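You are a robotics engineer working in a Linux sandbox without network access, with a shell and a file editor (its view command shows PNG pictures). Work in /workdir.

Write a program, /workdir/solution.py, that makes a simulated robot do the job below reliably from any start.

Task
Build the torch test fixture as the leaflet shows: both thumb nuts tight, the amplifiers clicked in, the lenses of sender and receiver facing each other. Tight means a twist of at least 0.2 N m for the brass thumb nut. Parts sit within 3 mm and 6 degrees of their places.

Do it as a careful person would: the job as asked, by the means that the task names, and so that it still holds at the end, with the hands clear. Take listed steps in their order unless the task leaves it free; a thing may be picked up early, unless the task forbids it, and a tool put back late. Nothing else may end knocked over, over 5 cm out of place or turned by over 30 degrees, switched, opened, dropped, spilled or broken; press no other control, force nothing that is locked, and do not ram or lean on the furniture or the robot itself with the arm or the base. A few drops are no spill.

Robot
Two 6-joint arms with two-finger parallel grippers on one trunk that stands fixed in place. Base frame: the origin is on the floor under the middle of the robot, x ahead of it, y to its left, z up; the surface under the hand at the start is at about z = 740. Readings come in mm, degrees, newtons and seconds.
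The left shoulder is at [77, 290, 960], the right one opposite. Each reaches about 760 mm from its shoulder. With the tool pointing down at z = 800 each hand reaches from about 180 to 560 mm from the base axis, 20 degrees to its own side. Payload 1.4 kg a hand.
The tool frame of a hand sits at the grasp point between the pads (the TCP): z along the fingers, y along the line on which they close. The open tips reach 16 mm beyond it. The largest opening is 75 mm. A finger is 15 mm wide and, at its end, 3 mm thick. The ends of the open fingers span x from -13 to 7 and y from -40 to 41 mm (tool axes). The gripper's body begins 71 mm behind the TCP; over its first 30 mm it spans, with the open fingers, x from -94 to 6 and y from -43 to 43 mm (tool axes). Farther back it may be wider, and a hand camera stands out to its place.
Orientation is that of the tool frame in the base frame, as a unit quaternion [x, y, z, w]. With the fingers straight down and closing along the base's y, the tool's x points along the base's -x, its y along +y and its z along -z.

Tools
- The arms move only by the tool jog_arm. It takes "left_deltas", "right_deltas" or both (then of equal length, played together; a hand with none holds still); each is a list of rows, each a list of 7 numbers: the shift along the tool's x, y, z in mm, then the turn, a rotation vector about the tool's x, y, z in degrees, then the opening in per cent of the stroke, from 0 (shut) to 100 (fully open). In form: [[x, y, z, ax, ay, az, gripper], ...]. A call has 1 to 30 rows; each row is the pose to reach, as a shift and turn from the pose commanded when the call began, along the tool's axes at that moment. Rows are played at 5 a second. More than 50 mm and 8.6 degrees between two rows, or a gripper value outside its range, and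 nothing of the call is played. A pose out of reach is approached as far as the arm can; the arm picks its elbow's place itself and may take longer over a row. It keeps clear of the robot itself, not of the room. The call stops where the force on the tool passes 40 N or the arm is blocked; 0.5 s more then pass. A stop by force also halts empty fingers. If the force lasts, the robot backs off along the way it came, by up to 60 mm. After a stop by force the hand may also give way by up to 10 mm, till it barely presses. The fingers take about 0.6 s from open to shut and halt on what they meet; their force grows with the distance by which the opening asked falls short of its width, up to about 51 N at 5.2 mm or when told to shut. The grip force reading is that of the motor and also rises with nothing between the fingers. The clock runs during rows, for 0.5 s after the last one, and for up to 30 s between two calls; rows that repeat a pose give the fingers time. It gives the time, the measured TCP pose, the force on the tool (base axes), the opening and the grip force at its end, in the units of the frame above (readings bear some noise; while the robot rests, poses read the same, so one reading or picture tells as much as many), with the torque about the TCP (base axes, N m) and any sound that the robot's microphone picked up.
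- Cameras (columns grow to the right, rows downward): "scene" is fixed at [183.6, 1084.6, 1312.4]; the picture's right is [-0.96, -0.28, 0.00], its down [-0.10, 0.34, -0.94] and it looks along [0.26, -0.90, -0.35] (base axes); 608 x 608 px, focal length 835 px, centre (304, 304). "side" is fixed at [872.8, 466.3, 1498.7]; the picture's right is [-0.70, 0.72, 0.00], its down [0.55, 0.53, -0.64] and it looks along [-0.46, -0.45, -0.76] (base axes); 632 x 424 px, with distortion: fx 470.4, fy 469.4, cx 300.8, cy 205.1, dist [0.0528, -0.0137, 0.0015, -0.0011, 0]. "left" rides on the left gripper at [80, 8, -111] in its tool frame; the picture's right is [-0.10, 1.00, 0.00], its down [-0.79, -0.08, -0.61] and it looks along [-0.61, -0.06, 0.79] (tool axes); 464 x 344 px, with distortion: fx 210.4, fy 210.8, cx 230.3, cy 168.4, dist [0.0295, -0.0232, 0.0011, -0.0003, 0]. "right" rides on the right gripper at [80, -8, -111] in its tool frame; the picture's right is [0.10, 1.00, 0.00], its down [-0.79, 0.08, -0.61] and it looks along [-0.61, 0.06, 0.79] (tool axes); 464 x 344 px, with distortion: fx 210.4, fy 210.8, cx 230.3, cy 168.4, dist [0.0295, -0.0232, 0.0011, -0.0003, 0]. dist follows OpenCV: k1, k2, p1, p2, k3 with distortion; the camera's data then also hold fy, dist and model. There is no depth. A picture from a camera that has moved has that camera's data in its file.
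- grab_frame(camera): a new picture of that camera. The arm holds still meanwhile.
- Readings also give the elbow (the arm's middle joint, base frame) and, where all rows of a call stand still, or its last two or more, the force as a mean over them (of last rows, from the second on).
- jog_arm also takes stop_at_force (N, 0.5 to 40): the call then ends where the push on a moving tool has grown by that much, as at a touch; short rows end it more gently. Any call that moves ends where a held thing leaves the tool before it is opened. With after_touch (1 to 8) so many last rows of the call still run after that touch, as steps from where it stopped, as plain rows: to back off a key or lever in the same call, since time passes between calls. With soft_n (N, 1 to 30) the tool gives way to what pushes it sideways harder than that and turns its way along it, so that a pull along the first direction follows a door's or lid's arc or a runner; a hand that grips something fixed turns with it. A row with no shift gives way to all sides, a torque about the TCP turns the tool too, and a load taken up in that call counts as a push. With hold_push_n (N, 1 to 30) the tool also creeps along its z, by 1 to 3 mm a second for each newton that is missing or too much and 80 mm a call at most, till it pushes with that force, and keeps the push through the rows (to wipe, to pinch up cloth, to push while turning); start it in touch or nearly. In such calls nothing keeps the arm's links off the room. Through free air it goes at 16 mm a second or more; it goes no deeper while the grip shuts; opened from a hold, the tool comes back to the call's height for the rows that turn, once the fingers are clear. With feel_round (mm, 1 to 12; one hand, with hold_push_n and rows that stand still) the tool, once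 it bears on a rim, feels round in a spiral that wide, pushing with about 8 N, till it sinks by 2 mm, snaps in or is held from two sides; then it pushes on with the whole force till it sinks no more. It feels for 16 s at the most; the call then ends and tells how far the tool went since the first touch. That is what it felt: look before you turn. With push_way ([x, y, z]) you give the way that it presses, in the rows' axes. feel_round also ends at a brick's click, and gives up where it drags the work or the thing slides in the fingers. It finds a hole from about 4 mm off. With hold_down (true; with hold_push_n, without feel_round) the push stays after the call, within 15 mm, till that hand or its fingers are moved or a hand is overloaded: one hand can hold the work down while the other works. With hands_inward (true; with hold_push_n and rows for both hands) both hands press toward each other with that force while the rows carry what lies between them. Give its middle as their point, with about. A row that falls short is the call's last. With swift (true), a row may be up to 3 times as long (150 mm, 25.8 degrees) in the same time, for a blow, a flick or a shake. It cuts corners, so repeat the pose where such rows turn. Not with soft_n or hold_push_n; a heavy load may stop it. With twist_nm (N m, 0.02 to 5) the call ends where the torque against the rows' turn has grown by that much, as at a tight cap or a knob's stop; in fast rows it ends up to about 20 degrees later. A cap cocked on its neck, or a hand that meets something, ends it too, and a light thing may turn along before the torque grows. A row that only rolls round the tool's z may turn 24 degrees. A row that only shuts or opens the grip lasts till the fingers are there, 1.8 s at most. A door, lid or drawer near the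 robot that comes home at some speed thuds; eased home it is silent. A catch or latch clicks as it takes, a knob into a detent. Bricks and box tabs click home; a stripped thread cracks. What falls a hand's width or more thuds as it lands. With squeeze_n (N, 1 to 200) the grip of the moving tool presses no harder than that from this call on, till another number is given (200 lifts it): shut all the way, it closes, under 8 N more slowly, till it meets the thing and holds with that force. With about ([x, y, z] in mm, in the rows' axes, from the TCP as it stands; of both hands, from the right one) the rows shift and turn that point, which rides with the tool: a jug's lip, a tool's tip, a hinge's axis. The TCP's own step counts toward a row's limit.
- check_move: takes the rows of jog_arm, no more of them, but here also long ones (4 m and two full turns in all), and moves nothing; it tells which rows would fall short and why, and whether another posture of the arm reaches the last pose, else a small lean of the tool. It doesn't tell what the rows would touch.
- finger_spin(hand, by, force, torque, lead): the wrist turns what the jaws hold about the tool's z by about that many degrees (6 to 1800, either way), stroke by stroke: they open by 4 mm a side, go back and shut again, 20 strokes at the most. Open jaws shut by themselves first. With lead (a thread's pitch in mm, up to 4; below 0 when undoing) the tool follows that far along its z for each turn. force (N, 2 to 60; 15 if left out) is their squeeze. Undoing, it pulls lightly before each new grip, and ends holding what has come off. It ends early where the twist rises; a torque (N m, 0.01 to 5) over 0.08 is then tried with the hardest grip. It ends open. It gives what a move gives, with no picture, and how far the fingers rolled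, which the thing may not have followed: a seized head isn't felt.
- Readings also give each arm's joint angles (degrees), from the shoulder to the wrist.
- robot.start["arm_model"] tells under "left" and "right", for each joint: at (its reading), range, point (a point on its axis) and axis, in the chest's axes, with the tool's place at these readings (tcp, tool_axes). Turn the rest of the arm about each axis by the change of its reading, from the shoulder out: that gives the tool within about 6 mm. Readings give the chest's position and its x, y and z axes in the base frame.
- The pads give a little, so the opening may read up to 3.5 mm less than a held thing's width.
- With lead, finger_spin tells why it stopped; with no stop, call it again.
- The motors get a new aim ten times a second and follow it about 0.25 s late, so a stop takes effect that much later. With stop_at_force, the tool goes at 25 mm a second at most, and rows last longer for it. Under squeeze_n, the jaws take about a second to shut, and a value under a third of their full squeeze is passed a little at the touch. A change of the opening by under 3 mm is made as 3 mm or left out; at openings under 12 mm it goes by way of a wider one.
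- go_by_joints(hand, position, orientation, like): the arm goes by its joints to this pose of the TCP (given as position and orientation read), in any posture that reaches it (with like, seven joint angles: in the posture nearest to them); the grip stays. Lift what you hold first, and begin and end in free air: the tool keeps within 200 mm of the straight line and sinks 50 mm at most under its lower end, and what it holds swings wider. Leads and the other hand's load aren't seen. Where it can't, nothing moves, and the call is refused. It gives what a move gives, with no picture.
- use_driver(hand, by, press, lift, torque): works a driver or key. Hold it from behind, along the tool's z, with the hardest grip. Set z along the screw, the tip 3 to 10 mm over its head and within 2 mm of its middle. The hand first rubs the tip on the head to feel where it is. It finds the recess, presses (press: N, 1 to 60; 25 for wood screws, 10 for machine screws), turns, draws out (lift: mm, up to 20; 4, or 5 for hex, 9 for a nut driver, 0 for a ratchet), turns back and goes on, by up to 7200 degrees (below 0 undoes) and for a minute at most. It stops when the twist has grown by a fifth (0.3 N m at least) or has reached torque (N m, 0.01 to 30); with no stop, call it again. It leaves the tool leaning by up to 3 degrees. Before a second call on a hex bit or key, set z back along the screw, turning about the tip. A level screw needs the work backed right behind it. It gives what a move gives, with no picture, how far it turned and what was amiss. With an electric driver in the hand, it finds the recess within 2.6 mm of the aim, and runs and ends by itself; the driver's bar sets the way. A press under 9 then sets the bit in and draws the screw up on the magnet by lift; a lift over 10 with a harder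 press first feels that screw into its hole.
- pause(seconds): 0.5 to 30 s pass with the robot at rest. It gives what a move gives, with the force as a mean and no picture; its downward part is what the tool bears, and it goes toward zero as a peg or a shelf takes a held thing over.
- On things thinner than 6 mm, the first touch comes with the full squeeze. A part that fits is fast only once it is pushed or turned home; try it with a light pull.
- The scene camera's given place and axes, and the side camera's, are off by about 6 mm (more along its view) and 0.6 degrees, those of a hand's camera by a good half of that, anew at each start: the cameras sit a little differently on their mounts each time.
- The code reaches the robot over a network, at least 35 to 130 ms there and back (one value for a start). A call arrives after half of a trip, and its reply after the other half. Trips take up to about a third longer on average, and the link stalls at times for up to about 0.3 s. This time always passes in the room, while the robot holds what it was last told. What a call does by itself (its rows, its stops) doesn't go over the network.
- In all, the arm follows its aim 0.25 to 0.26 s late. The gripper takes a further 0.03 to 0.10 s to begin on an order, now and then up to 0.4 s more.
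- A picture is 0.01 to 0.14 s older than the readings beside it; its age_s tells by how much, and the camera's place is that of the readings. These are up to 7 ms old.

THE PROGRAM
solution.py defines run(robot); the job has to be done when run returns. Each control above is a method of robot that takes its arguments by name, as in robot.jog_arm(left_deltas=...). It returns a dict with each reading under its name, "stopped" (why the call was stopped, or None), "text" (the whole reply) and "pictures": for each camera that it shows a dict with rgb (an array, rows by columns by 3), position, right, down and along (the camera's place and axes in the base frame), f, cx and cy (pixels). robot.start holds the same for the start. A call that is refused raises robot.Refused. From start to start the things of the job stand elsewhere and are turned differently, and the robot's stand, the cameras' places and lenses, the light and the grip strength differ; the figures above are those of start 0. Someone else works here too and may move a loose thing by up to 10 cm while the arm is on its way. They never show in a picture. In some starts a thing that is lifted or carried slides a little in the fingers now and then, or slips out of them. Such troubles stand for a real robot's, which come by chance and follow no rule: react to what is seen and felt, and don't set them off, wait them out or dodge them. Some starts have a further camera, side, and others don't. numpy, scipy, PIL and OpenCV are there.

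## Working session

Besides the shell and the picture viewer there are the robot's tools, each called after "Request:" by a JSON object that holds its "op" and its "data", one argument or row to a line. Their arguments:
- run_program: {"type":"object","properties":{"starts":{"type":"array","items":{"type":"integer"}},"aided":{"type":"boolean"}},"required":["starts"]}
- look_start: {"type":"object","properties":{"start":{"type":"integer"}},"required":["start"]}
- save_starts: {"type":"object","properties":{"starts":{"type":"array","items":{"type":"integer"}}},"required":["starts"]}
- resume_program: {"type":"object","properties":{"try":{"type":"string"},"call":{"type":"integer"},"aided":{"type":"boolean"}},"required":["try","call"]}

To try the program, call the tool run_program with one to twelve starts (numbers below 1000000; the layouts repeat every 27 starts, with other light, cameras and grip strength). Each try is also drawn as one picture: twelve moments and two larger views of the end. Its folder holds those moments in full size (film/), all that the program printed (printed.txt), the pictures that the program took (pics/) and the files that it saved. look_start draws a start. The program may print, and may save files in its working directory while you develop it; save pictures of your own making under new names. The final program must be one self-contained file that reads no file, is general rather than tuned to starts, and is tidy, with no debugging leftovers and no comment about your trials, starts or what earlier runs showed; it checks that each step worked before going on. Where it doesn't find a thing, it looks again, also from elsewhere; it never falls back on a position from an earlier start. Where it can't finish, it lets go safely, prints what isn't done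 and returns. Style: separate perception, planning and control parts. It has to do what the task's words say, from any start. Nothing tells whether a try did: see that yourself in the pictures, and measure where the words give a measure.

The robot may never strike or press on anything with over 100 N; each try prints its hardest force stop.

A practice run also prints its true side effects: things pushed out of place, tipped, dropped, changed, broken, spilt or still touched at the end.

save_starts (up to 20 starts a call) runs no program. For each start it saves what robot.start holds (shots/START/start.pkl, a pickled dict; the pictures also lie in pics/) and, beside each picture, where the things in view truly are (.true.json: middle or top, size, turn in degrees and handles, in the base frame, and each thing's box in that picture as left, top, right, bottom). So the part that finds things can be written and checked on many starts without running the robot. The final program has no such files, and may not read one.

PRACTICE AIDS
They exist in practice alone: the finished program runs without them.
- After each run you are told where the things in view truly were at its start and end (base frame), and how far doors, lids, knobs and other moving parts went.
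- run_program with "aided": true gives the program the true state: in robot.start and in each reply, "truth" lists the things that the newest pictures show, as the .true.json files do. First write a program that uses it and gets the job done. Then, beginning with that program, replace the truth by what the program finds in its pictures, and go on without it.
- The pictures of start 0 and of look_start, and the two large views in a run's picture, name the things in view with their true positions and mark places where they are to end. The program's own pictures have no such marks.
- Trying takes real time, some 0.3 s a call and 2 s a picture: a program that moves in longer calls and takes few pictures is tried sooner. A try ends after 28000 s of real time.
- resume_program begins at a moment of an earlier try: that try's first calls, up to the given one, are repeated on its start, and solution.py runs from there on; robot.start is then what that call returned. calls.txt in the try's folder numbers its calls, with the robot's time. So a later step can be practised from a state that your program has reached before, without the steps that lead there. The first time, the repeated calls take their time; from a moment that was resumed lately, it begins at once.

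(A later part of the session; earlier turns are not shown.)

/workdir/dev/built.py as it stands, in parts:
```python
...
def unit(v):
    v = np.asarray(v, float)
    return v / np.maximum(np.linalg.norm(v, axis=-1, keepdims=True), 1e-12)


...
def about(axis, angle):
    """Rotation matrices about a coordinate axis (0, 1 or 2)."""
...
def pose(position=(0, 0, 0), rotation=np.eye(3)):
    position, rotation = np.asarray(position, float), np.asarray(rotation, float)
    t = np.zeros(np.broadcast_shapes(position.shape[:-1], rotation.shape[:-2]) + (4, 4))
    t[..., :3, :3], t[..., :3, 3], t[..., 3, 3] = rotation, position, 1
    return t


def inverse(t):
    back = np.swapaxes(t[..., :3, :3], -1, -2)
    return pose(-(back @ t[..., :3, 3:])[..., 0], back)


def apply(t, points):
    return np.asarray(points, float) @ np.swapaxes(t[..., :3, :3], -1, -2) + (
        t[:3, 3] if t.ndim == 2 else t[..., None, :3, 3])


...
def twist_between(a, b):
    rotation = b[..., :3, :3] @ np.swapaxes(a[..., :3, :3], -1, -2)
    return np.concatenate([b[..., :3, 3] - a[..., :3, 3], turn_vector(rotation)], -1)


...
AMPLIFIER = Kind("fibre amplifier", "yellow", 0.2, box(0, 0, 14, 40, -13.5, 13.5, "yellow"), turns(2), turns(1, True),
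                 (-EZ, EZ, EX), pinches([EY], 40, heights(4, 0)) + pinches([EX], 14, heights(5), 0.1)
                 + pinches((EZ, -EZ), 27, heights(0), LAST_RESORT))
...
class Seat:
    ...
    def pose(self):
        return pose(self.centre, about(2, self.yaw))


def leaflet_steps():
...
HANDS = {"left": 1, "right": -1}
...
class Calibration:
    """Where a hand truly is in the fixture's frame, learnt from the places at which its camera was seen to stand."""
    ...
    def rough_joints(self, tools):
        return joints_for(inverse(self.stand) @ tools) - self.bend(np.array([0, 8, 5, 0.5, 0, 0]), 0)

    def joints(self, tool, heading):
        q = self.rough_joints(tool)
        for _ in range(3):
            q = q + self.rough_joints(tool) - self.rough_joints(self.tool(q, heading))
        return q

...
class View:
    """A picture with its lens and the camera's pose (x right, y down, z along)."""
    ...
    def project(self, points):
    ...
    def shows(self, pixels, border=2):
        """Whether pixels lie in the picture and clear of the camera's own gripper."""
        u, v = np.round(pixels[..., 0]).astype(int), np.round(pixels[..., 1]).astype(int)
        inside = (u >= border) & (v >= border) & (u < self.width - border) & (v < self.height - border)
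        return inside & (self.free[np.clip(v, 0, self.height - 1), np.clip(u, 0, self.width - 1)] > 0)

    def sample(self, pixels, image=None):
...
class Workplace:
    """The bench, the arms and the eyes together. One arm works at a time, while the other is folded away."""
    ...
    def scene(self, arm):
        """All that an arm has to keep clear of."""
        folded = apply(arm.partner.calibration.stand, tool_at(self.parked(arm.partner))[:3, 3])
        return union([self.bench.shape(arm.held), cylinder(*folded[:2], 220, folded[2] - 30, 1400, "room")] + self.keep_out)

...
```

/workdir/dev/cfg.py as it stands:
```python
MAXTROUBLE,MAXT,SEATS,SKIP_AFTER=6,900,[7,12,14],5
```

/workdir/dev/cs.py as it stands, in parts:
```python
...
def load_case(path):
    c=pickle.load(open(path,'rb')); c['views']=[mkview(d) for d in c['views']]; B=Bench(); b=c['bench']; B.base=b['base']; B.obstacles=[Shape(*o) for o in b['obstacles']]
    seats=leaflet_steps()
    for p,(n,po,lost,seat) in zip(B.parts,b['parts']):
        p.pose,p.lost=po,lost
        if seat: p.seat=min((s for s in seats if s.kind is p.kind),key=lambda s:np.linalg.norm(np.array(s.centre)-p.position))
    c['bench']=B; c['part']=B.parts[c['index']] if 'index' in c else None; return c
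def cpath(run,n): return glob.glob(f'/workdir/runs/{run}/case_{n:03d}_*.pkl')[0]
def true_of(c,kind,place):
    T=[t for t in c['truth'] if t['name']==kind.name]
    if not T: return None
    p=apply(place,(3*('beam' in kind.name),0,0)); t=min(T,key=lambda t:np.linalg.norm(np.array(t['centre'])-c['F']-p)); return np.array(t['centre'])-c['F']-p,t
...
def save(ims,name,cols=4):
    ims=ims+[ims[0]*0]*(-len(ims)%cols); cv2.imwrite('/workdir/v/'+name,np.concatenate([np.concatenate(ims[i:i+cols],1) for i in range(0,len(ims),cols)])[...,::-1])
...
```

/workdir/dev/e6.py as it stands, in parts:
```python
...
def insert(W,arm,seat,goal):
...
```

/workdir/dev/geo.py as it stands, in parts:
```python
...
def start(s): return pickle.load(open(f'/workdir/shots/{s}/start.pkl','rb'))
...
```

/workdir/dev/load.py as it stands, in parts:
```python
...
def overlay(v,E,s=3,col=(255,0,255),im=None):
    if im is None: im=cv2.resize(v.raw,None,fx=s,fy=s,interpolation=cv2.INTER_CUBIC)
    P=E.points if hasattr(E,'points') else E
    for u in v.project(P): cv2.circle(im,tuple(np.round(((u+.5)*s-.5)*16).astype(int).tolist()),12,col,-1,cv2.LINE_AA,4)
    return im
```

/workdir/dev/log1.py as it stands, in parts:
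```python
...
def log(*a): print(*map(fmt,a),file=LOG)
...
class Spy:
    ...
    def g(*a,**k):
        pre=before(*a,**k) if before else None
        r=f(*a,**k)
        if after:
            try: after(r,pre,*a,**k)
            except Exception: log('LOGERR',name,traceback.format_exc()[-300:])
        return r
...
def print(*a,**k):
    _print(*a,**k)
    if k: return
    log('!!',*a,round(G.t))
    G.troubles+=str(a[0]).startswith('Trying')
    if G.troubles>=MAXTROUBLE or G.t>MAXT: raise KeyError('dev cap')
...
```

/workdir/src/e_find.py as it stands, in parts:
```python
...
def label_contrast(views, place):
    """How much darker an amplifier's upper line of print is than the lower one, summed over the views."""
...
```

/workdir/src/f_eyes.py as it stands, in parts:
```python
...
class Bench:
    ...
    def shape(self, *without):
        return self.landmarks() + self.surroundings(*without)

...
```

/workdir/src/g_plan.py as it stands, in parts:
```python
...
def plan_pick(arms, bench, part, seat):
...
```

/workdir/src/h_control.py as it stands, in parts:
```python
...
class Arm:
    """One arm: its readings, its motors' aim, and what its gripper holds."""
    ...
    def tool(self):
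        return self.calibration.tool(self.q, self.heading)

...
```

View /workdir/runs/019_start59/film.png

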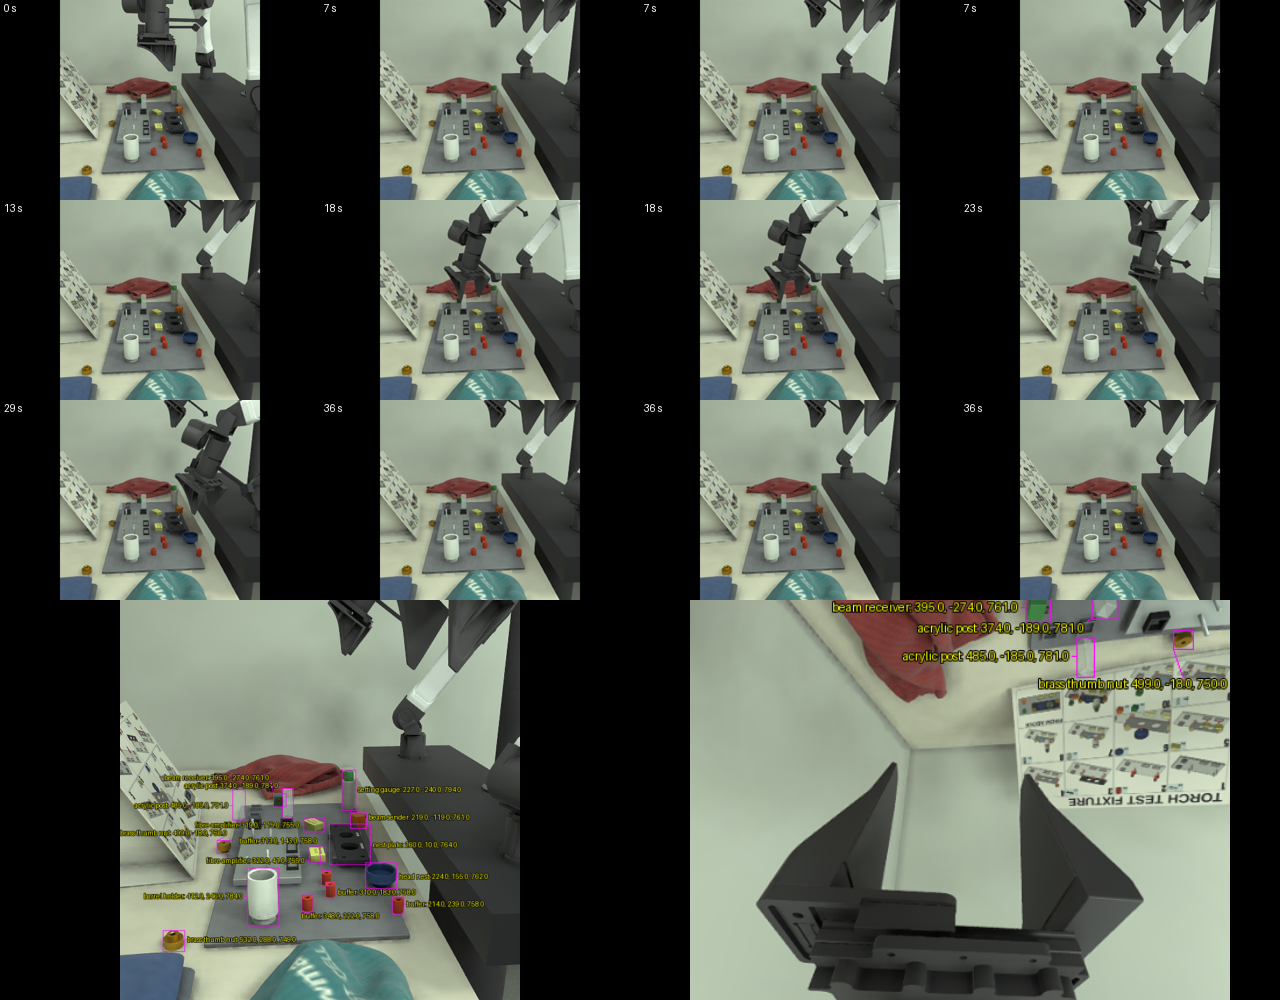

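```bash
cd /workdir && cat dev/cs.py dev/load.py
```

```text
"""load saved cases"""
from load import *
import glob,re
KINDS={k.name:k for k in STOCK}
def mkview(d):
    v=View.__new__(View); d=dict(d); v.raw=cv2.imdecode(d.pop('png'),-1); fr=cv2.imdecode(d.pop('free'),-1); v.__dict__.update(d); v.free=fr; v.set_balance(v.balance); return v
def load_case(path):
    c=pickle.load(open(path,'rb')); c['views']=[mkview(d) for d in c['views']]; B=Bench(); b=c['bench']; B.base=b['base']; B.obstacles=[Shape(*o) for o in b['obstacles']]
    seats=leaflet_steps()
    for p,(n,po,lost,seat) in zip(B.parts,b['parts']):
        p.pose,p.lost=po,lost
        if seat: p.seat=min((s for s in seats if s.kind is p.kind),key=lambda s:np.linalg.norm(np.array(s.centre)-p.position))
    c['bench']=B; c['part']=B.parts[c['index']] if 'index' in c else None; return c
def cpath(run,n): return glob.glob(f'/workdir/runs/{run}/case_{n:03d}_*.pkl')[0]
def true_of(c,kind,place):
    T=[t for t in c['truth'] if t['name']==kind.name]
    if not T: return None
    p=apply(place,(3*('beam' in kind.name),0,0)); t=min(T,key=lambda t:np.linalg.norm(np.array(t['centre'])-c['F']-p)); return np.array(t['centre'])-c['F']-p,t
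def crop(v,shape,others,s=5,half=45,extra=None):
    E=visible_edges(v,shape,others); im=overlay(v,E,s)
    if extra is not None: im=overlay(v,visible_edges(v,extra,others),s,(0,255,255),im)
    u=v.project(shape.centre.mean(0)); x0,y0=np.clip(u-half,0,[v.width-2*half,v.height-2*half]).astype(int)
    return im[y0*s:(y0+2*half)*s,x0*s:(x0+2*half)*s]
def save(ims,name,cols=4):
    ims=ims+[ims[0]*0]*(-len(ims)%cols); cv2.imwrite('/workdir/v/'+name,np.concatenate([np.concatenate(ims[i:i+cols],1) for i in range(0,len(ims),cols)])[...,::-1])
np.set_printoptions(precision=1,suppress=True,linewidth=200)
import glob,sys,types
src=''.join(open(f).read()+'\n\n' for f in sorted(glob.glob('/workdir/src/*.py')))
open('/workdir/dev/built.py','w').write(src)
sys.path.insert(0,'/workdir/dev')
from built import *
from geo import pics,sheet,start,pickle,json
def overlay(v,E,s=3,col=(255,0,255),im=None):
    if im is None: im=cv2.resize(v.raw,None,fx=s,fy=s,interpolation=cv2.INTER_CUBIC)
    P=E.points if hasattr(E,'points') else E
    for u in v.project(P): cv2.circle(im,tuple(np.round(((u+.5)*s-.5)*16).astype(int).tolist()),12,col,-1,cv2.LINE_AA,4)
    return im
```

```bash
cd /workdir && export OMP_NUM_THREADS=1
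cat > /tmp/l.py <<'EOF'
import sys; sys.path.insert(0,'/workdir/dev')
from cs import *
ims=[]
for run,n in [('019_start56',5),('019_start56',6),('019_start58',8),('019_start55',15),('019_start55',11),('019_start55',12),('019_start56',9),('019_start56',10),('019_start58',7),('019_start58',16),('019_start58',13),('019_start55',21)]:
    c=load_case(cpath(run,n)); v=c['views'][0]; P=c['result']
    u=v.project(P[:3,3]); h=32; s=5; x0,y0=np.clip(u-h,0,[v.width-2*h,v.height-2*h]).astype(int)
    im=cv2.resize(v.raw[y0:y0+2*h,x0:x0+2*h],None,fx=s,fy=s,interpolation=cv2.INTER_CUBIC)
    up=P if P[2,2]>-0.5 else P@pose(rotation=about(1,180))
    print(run,n,[round(label_contrast([w],up),3) for w in c['views']],unit(apply(inverse(up),v.eye)))
    ims.append(im)
save(ims,'amp.png')
EOF
python3 /tmp/l.py
```

```text
019_start56 5 [0.0, 0.0, np.float32(-0.045)] [-0.   0.1  1. ]
019_start56 6 [np.float32(-0.006), 0.0, np.float32(-0.045)] [ 0.5 -0.   0.9]
019_start58 8 [np.float32(0.006), np.float32(0.003), np.float32(-0.069)] [ 0.5 -0.1  0.9]
019_start55 15 [np.float32(-0.1), np.float32(0.007), 0.0] [0.6 0.1 0.8]
019_start55 11 [np.float32(0.049), 0.0, np.float32(0.003)] [1.  0.1 0.3]
019_start55 12 [np.float32(0.024), 0.0, np.float32(0.006)] [0.7 0.1 0.8]
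019_start56 9 [np.float32(0.043), 0.0, np.float32(0.063)] [ 0.4 -0.   0.9]
019_start56 10 [np.float32(0.049), 0.0, np.float32(0.071)] [ 0.7 -0.   0.7]
019_start58 7 [np.float32(0.053), np.float32(0.063), np.float32(-0.1)] [ 1.  -0.   0.3]
019_start58 16 [np.float32(0.1), np.float32(0.096), 0.0] [-1.   0.   0.3]
019_start58 13 [np.float32(0.1), np.float32(0.069), 0.0] [-1.  0.  0.]
019_start55 21 [np.float32(0.1), 0.0, 0.0] [1.  0.  0.1]
```

View /workdir/v/amp.png

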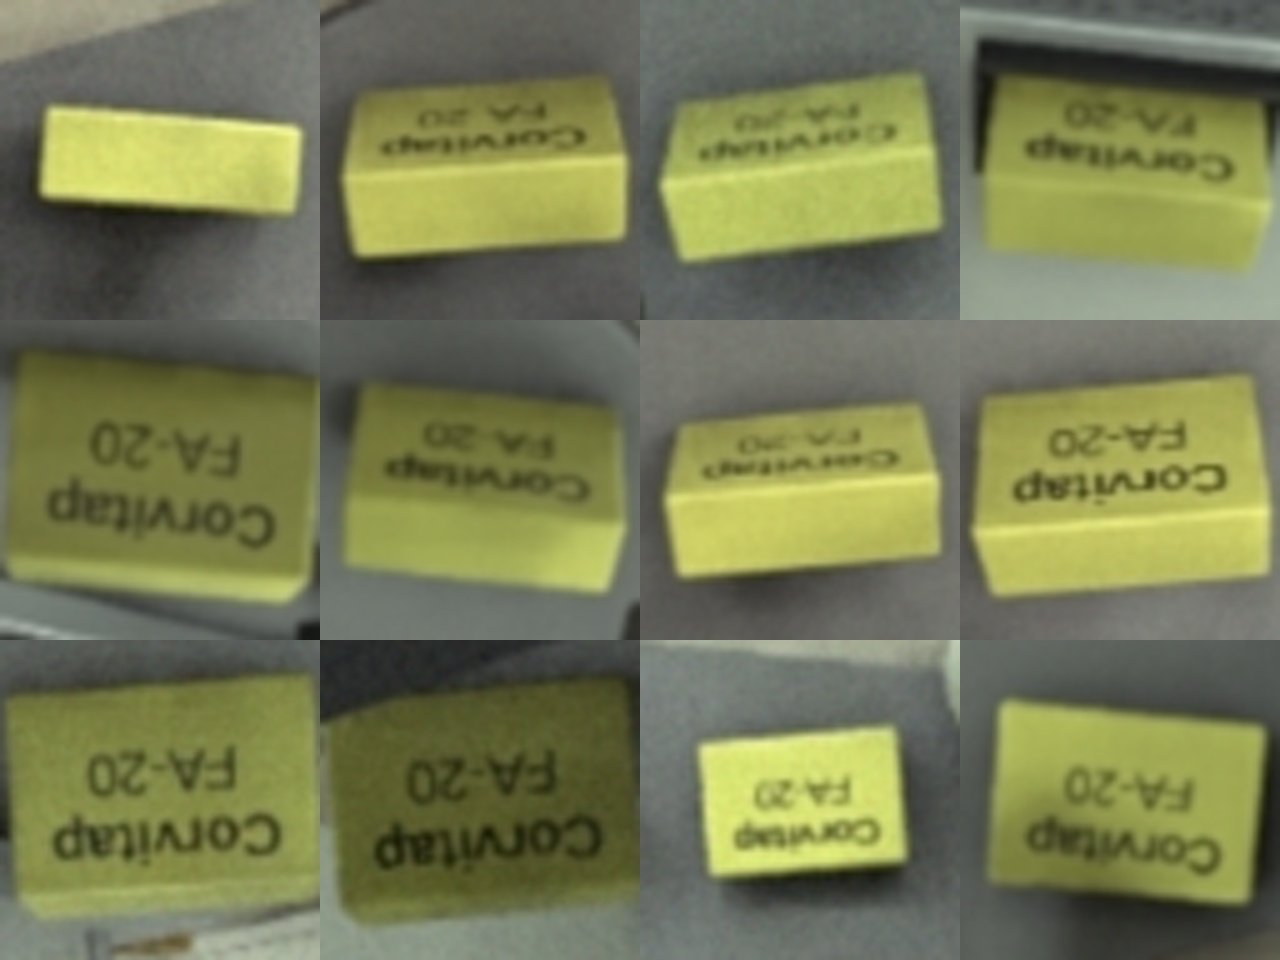

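```bash
cd /workdir && export OMP_NUM_THREADS=1 && cat > /tmp/l.py <<'EOF'
import sys; sys.path.insert(0,'/workdir/dev')
from cs import *
def lab(view,place):
    sight = unit(apply(inverse(place), view.eye))
    band = np.mgrid[7:8, 0:14.1:1, 2.5:6.6:1].reshape(3, -1).T * (np.sign(sight[0]), 1, 1)
    signs=np.array([(1,a,b) for b in(1,-1) for a in (1,-1)])
    pixels = view.project(apply(place, band*signs[:,None]))
    if not view.shows(pixels).all(): return None
    L=np.log(view.sample(pixels).mean(2)).reshape(2,2,15,5).mean((1,3))
    d=L[:,10:].mean(1)-L[:,:7].mean(1)
    return d[1]-d[0],abs(sight[0]),view.focal[0]/np.linalg.norm(view.eye-place[:3,3])
acc=[];R=[]
for f in sorted(glob.glob('/workdir/runs/01[89]*/case_*sight_ampl.pkl')):
    c=load_case(f); P=c['result']
    if P is None: continue
    t=true_of(c,AMPLIFIER,P)[1]
    if t['tilt']<20: P=P if P[2,2]>0 else P@pose(rotation=about(1,180))
    for v in c['views']:
        r=lab(v,P)
        if r: R.append((v.camera in HANDS,t['tilt']<20,*r))
        if r and v.camera in HANDS and r[1]>.8 and r[2]>1.1:
            s=np.sign(apply(inverse(P),v.eye)[0]); g=np.stack(np.meshgrid([7*s],np.arange(-22,22,.125)*s,np.arange(15,-15,-.125)),-1)[:,0].transpose(1,0,2)
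            im=v.sample(v.project(apply(P,g.reshape(-1,3)))).reshape(g.shape).mean(2); acc.append(im/np.median(im))
R=np.array(R,float); np.set_printoptions(precision=3)
for h in (1,0):
  for lo,hi in((0,.3),(.3,.45),(.45,.7),(.7,1.1)):
    x=R[(R[:,0]==h)&(R[:,3]>=lo)&(R[:,3]<hi)]; print(h,lo,len(x),np.percentile(x[:,2],[0,10,50,90]) if len(x) else '')
cv2.imwrite('/workdir/v/lab.png',np.clip(np.median(acc,0)*200,0,255).astype(np.uint8)); print(len(acc))
m=np.median(acc,0); print(np.round(m[::8,16:-15:16]*100).astype(int))
EOF
python3 /tmp/l.py
```

```text
1 0 9 [-0.239 -0.106 -0.005  0.043]
1 0.3 3 [0.041 0.042 0.044 0.086]
1 0.45 22 [0.064 0.075 0.104 0.148]
1 0.7 17 [0.081 0.096 0.127 0.15 ]
0 0 5 [-0.125 -0.08  -0.01   0.027]
0 0.3 11 [0.021 0.049 0.082 0.122]
0 0.45 29 [-0.081 -0.054  0.074  0.114]
0 0.7 7 [0.006 0.026 0.103 0.164]
13
[[ 97 113 117 112 109 105  98  90  88  88  88  92 103 103 108 110 110 112 112 112  92]
 [115 122 120 116 110 106 107 106 103 101 106 102 102 102 104 107 106 110 110 128 101]
 [116 125 124 120 112 109 109 109 105 103 113 111 110 109 110 113 111 114 119 125 105]
 [117 127 124 119 115 110 107 102 101  97  99 103  99 106 106 107 105 108 110 109  95]
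 [111 123 120 116 113 108 109 105 102  98 100 102  99 103 105 104 105 102 106 104  90]
 [110 121 115 112 105 109 108 106 103  99  99  92  98 100 102 104 103 102 100  98  89]
 [109 122 117  89  81  95 102 102  97  96 101  92  91  91  98 103  95 101 100 100  90]
 [107 122 118  72 100  92  73  79  65  75  93  71  70  74  66  87  68  74 102 101  90]
 [107 123 115  71 115  95  81  66  60  77  77  71  77  87  64  71  72  62 101 102  91]
 [110 122 113  75 105  84  78  64  63  89  56  79  78  81  63  65  70  61 101 103  92]
 [111 121 117  88  82  89  72  77  74  98  65  88  86  73  68  65  60  72 103 105  94]
 [112 122 118 107  95 106  90  98  97 102  93 101  98  92  89  87  72  97 104 105  96]
 [111 122 119 117 114 108 107 105 103 106 105 106 104 104 104 105  89 105 105 105  94]
 [103 120 118 116 114 109 107 105 106 107 106 107 106 105 107 106 103 106 106 109  95]
 [106 119 117 116 113 107  96  97 102 106 107 106  91 105  87 107 106 105 107 109  97]
 [106 117 114 113 113 104  83  90  85  94 106  96  82  88  80 100 104 106 110 110  98]
 [102 116 114 113 112 102  88 101  78  86 108 103  89  77  93  98 106 107 106 109  86]
 [103 114 113 113 112 101  75  89  71  73  92 103  83  81  98  95 107 107 106 108  86]
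 [ 92 113 112 111 109 104  90  95  80  76  98  93  88  86  90 100 105 105 106 106  89]
 [ 97 114 107 107 107 103  99  99 101  95 102  92  81  92  78 104 104 103 105 106  86]
 [ 94 114 105 105 108 105 105 103 103 102 104 100  97 104  97 106 104 104 104 107  86]
 [ 94 110 105 105 105 105 107 107 104 104 107 106 106 105 107 105 106 106 106 105  91]
 [ 96 109 105 104 103 105 107 105 104 107 107 106 108 105 108 107 106 106 107 105  92]
 [ 96 105 103 105 102 101 103 102 102 107 105 107 105 108 106 108 108 106 109 111  90]
 [ 98 105 103 106 100  97  98 100 102 104 104 102 103 103 101 101 102 103 111 112  83]
 [ 98 105 104 102 101  98  97  98 100 106 100 101 101 100 101 101  98  99 111 101  79]
 [100 103 102 102 101  98  95  97  94  98  96  97  97  96  99 100  94  92  93 102  74]
 [ 98  99 101 101  98  95  92  93  88  91  95  92  92  88  88  90  90  89  92 104  79]
 [ 85  91  86  85  83  78  73  75  71  71  77  73  73  72  67  72  67  68  66  81  70]
 [ 77  83  80  73  71  70  66  68  66  66  65  66  63  62  61  65  64  63  66  70  67]]
```

```bash
cd /workdir && export OMP_NUM_THREADS=1 && cat >> dev/cs.py <<'EOF'
def arms_of(c):
    A=[]
    for h,d in zip(HANDS,c['arms']):
        a=Arm.__new__(Arm); a.hand=h; a.q=d['q']; a.heading=np.zeros(6); a.opening=d['opening']; a.held=None; a.in_hand=None; a.load=0; a.sag=np.zeros(6); a.grip=a.opening
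        a.calibration=Calibration.__new__(Calibration); a.calibration.__dict__.update(d['cal']); A.append(a)
    A[0].partner,A[1].partner=A[::-1]; return A
def place_of(c):
    W=Workplace.__new__(Workplace); W.bench=c['bench']; W.arms=arms_of(c); W.keep_out=[]; return W
EOF
cat > /tmp/l.py <<'EOF'
import sys; sys.path.insert(0,'/workdir/dev')
from cs import *
c=load_case(cpath('019_start56',19)); W=place_of(c); p=c['part']; seat=leaflet_steps()[7]
pk=plan_pick(W.arms,W.bench,p,seat); a=pk.arm; print(a.hand,pk.cost,pk.tool,a.q)
q=a.calibration.joints(pk.tool,0); print(q,a.calibration.rough_joints(pk.tool), twist_between(a.calibration.tool(q,0),pk.tool))
print('now',twist_between(a.tool,pk.tool))
c=load_case(cpath('019_start56',17)); W=place_of(c); print(W.arms[0].q,W.arms[0].tool)
EOF
python3 /tmp/l.py; sed -n '203,218p' runs/019_start56/calls.txt; ls runs/019_start56/film
```

```text
left 5.261754888369641 [[ -0.1  -1.   -0.1  45.8]
 [ -0.8   0.2  -0.6 271. ]
 [  0.6   0.   -0.8 765.2]
 [  0.    0.    0.    1. ]] [  2.2  70.   53.1  72.5  37.4 -73.9]
[  2.   73.8  53.4  68.1  38.8 -73.3] [  1.9  73.1  54.7  66.8  38.4 -73.7] [ 0. -0.  0. -0. -0.  0.]
now [ -0.   -4.  -30.2  -1.5  -0.8  -0.4]
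[  2.6  67.5  61.4  65.2  42.8 -73.1] [[ -0.1  -1.   -0.1  41. ]
 [ -0.7   0.2  -0.7 269. ]
 [  0.7  -0.   -0.7 795.5]
 [  0.    0.    0.    1. ]]
203 348.6 s grab_frame
204 354.1 s jog_arm
205 354.2 s grab_frame
206 354.3 s grab_frame
207 355.4 s pause
208 356.4 s pause
209 356.5 s grab_frame
210 359.6 s jog_arm
211 361.7 s jog_arm
212 363.7 s jog_arm
213 365.5 s jog_arm
214 366.2 s jog_arm
215 367.6 s jog_arm
216 369.2 s jog_arm
217 370.9 s jog_arm
218 376.6 s jog_arm
00_0s.png
01_18s.png
02_53s.png
03_80s.png
04_145s.png
05_178s.png
06_225s.png
07_265s.png
08_327s.png
09_377s.png
10_442s.png
11_469s.png
```

```bash
cd /workdir && export OMP_NUM_THREADS=1 && cat > /tmp/l.py <<'EOF'
import sys; sys.path.insert(0,'/workdir/dev')
from cs import *
c=load_case(cpath('019_start56',19)); B=c['bench']; ims=[]
for v in c['views'][1:]:
    pts=np.array([o.centre[0]+o.half[0]*(0,s,1) for o in B.obstacles[2:] for s in np.linspace(-1,1,8)])
    im=overlay(v,pts,2); ims.append(cv2.resize(im,(int(im.shape[1]*640/im.shape[0]),640)))
cv2.imwrite('/workdir/v/a.png',np.concatenate(ims,1)[...,::-1])
for o in B.obstacles[2:]: print(o.centre[0],o.half[0])
EOF
python3 /tmp/l.py
```

```text
[-175. -520.  756.] [15. 75. 16.]
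[-175.  555.  756.] [15. 40. 16.]
[-145. -505.  756.] [15. 90. 16.]
[-145.  400.  756.] [15. 45. 16.]
[-145.  555.  756.] [15. 40. 16.]
[-115. -495.  756.] [ 15. 100.  16.]
[-115.  390.  756.] [15. 55. 16.]
[-115.  545.  756.] [15. 50. 16.]
[ -85. -485.  756.] [ 15. 110.  16.]
[-85. 465. 756.] [ 15. 130.  16.]
[ -55. -480.  756.] [ 15. 115.  16.]
[-55. 465. 756.] [ 15. 130.  16.]
[ -25. -475.  756.] [ 15. 120.  16.]
[-25. 490. 756.] [ 15. 105.  16.]
[   5. -475.  756.] [ 15. 120.  16.]
[  35. -490.  756.] [ 15. 105.  16.]
[  65. -525.  756.] [15. 70. 16.]
[  95. -530.  756.] [15. 65. 16.]
[ 125. -530.  756.] [15. 65. 16.]
[ 155. -535.  756.] [15. 60. 16.]
[155. 415. 756.] [15. 20. 16.]
[ 185. -555.  756.] [15. 40. 16.]
```

View /workdir/v/a.png

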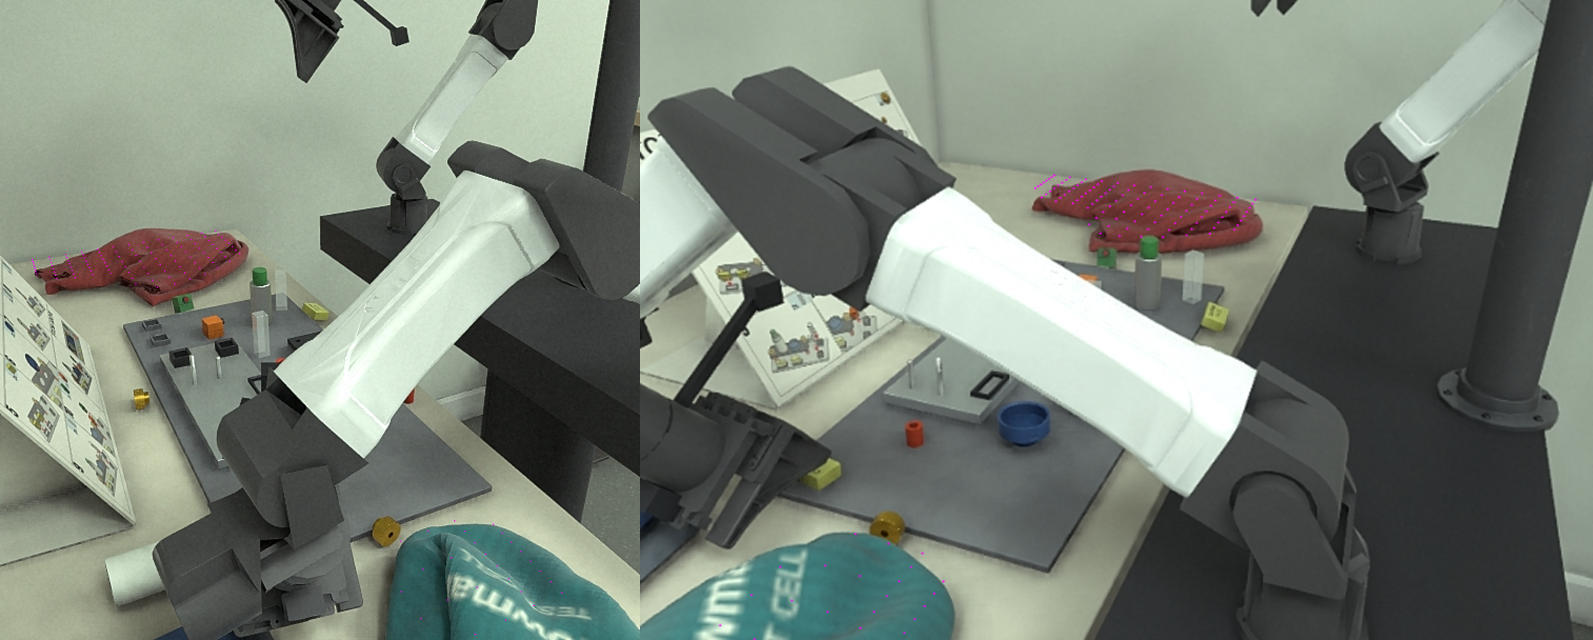

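```bash
cd /workdir && export OMP_NUM_THREADS=1 && cat dev/geo.py | head -40; cat > /tmp/l.py <<'EOF'
import sys; sys.path.insert(0,'/workdir/dev')
from cs import *
ims=[]
for s in range(27):
    st=start(s); v=View(st['pictures']['scene'])
    T=json.load(open(glob.glob(f'/workdir/shots/{s}/pics/*scene.true.json')[0])); T=T if isinstance(T,list) else T.get('things',T)
    pl=[t for t in T if t['name']=='nest plate'][0]; c=pl.get('centre') or pl.get('middle'); F=np.array([c[0]+150,c[1],0])
    g=np.stack(np.meshgrid(np.arange(300,-260,-3.),np.arange(620,-700,-3.),[755.],indexing='ij'),-1)[:,:,0]+F
    px=v.project(g); im=np.uint8(v.sample(px,v.raw)*v.shows(px)[...,None])
    for y in (335,-335): im[:,int((620-y)/3)]=(255,0,255)
    cv2.putText(im,str(s),(2,14),0,.5,(0,255,255)); ims.append(im)
save(ims,'a.png',3)
EOF
python3 /tmp/l.py
```

```text
import numpy as np, cv2, pickle, json
np.set_printoptions(precision=1,suppress=True,linewidth=200)
def Rcam(p): return np.stack([p['right'],p['down'],p['along']],1).astype(float)
def Kd(p): return np.array([[p['f'],0,p['cx']],[0,p.get('fy',p['f']),p['cy']],[0,0,1.]]),np.array(p.get('dist',np.zeros(5)),float)
def ray(p,uv):
    K,d=Kd(p); n=cv2.undistortPoints(np.array(uv,float).reshape(-1,1,2),K,d).reshape(-1,2)
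    return np.c_[n,np.ones(len(n))]@Rcam(p).T
def hit(p,uv,z):
    r=ray(p,uv); o=np.array(p['position']); return o+r*((z-o[2])/r[:,2])[:,None]
def proj(p,X):
    K,d=Kd(p); c=(np.array(X,float).reshape(-1,3)-p['position'])@Rcam(p)
    return cv2.projectPoints(c,np.zeros(3),np.zeros(3),K,d)[0].reshape(-1,2)
def start(s): return pickle.load(open(f'/workdir/shots/{s}/start.pkl','rb'))
def pics(run,cam=None):
    L=pickle.load(open(f'/workdir/runs/{run}/log.pkl','rb')); out=[]; last=None
    for n,k,r in L:
        if 'left_position' in r: last=r
        for c,p in r.get('pictures',{}).items():
            if cam is None or c in cam: out.append(dict(p,cam=c,read=last,truth=r.get('truth')))
    return out
def sheet(ims,cols,fn,scale=1,crop=None):
    ims=[i['rgb'] if isinstance(i,dict) else i for i in ims]
    if crop: ims=[i[crop[1]:crop[3],crop[0]:crop[2]] for i in ims]
    if scale!=1: ims=[cv2.resize(i,None,fx=scale,fy=scale,interpolation=cv2.INTER_CUBIC if scale>1 else cv2.INTER_AREA) for i in ims]
    h=max(i.shape[0] for i in ims); w=max(i.shape[1] for i in ims); rows=-(-len(ims)//cols)
    W=np.zeros((rows*h,cols*w,3),np.uint8)
    for k,i in enumerate(ims):
        i=np.ascontiguousarray(i if i.ndim==3 else np.dstack([i]*3)).astype(np.uint8).copy(); cv2.putText(i,str(k),(2,12),0,0.45,(255,0,255),1)
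        W[k//cols*h:k//cols*h+i.shape[0],k%cols*w:k%cols*w+i.shape[1]]=i
    cv2.imwrite('/workdir/v/'+fn+'.png',W[...,::-1])
```

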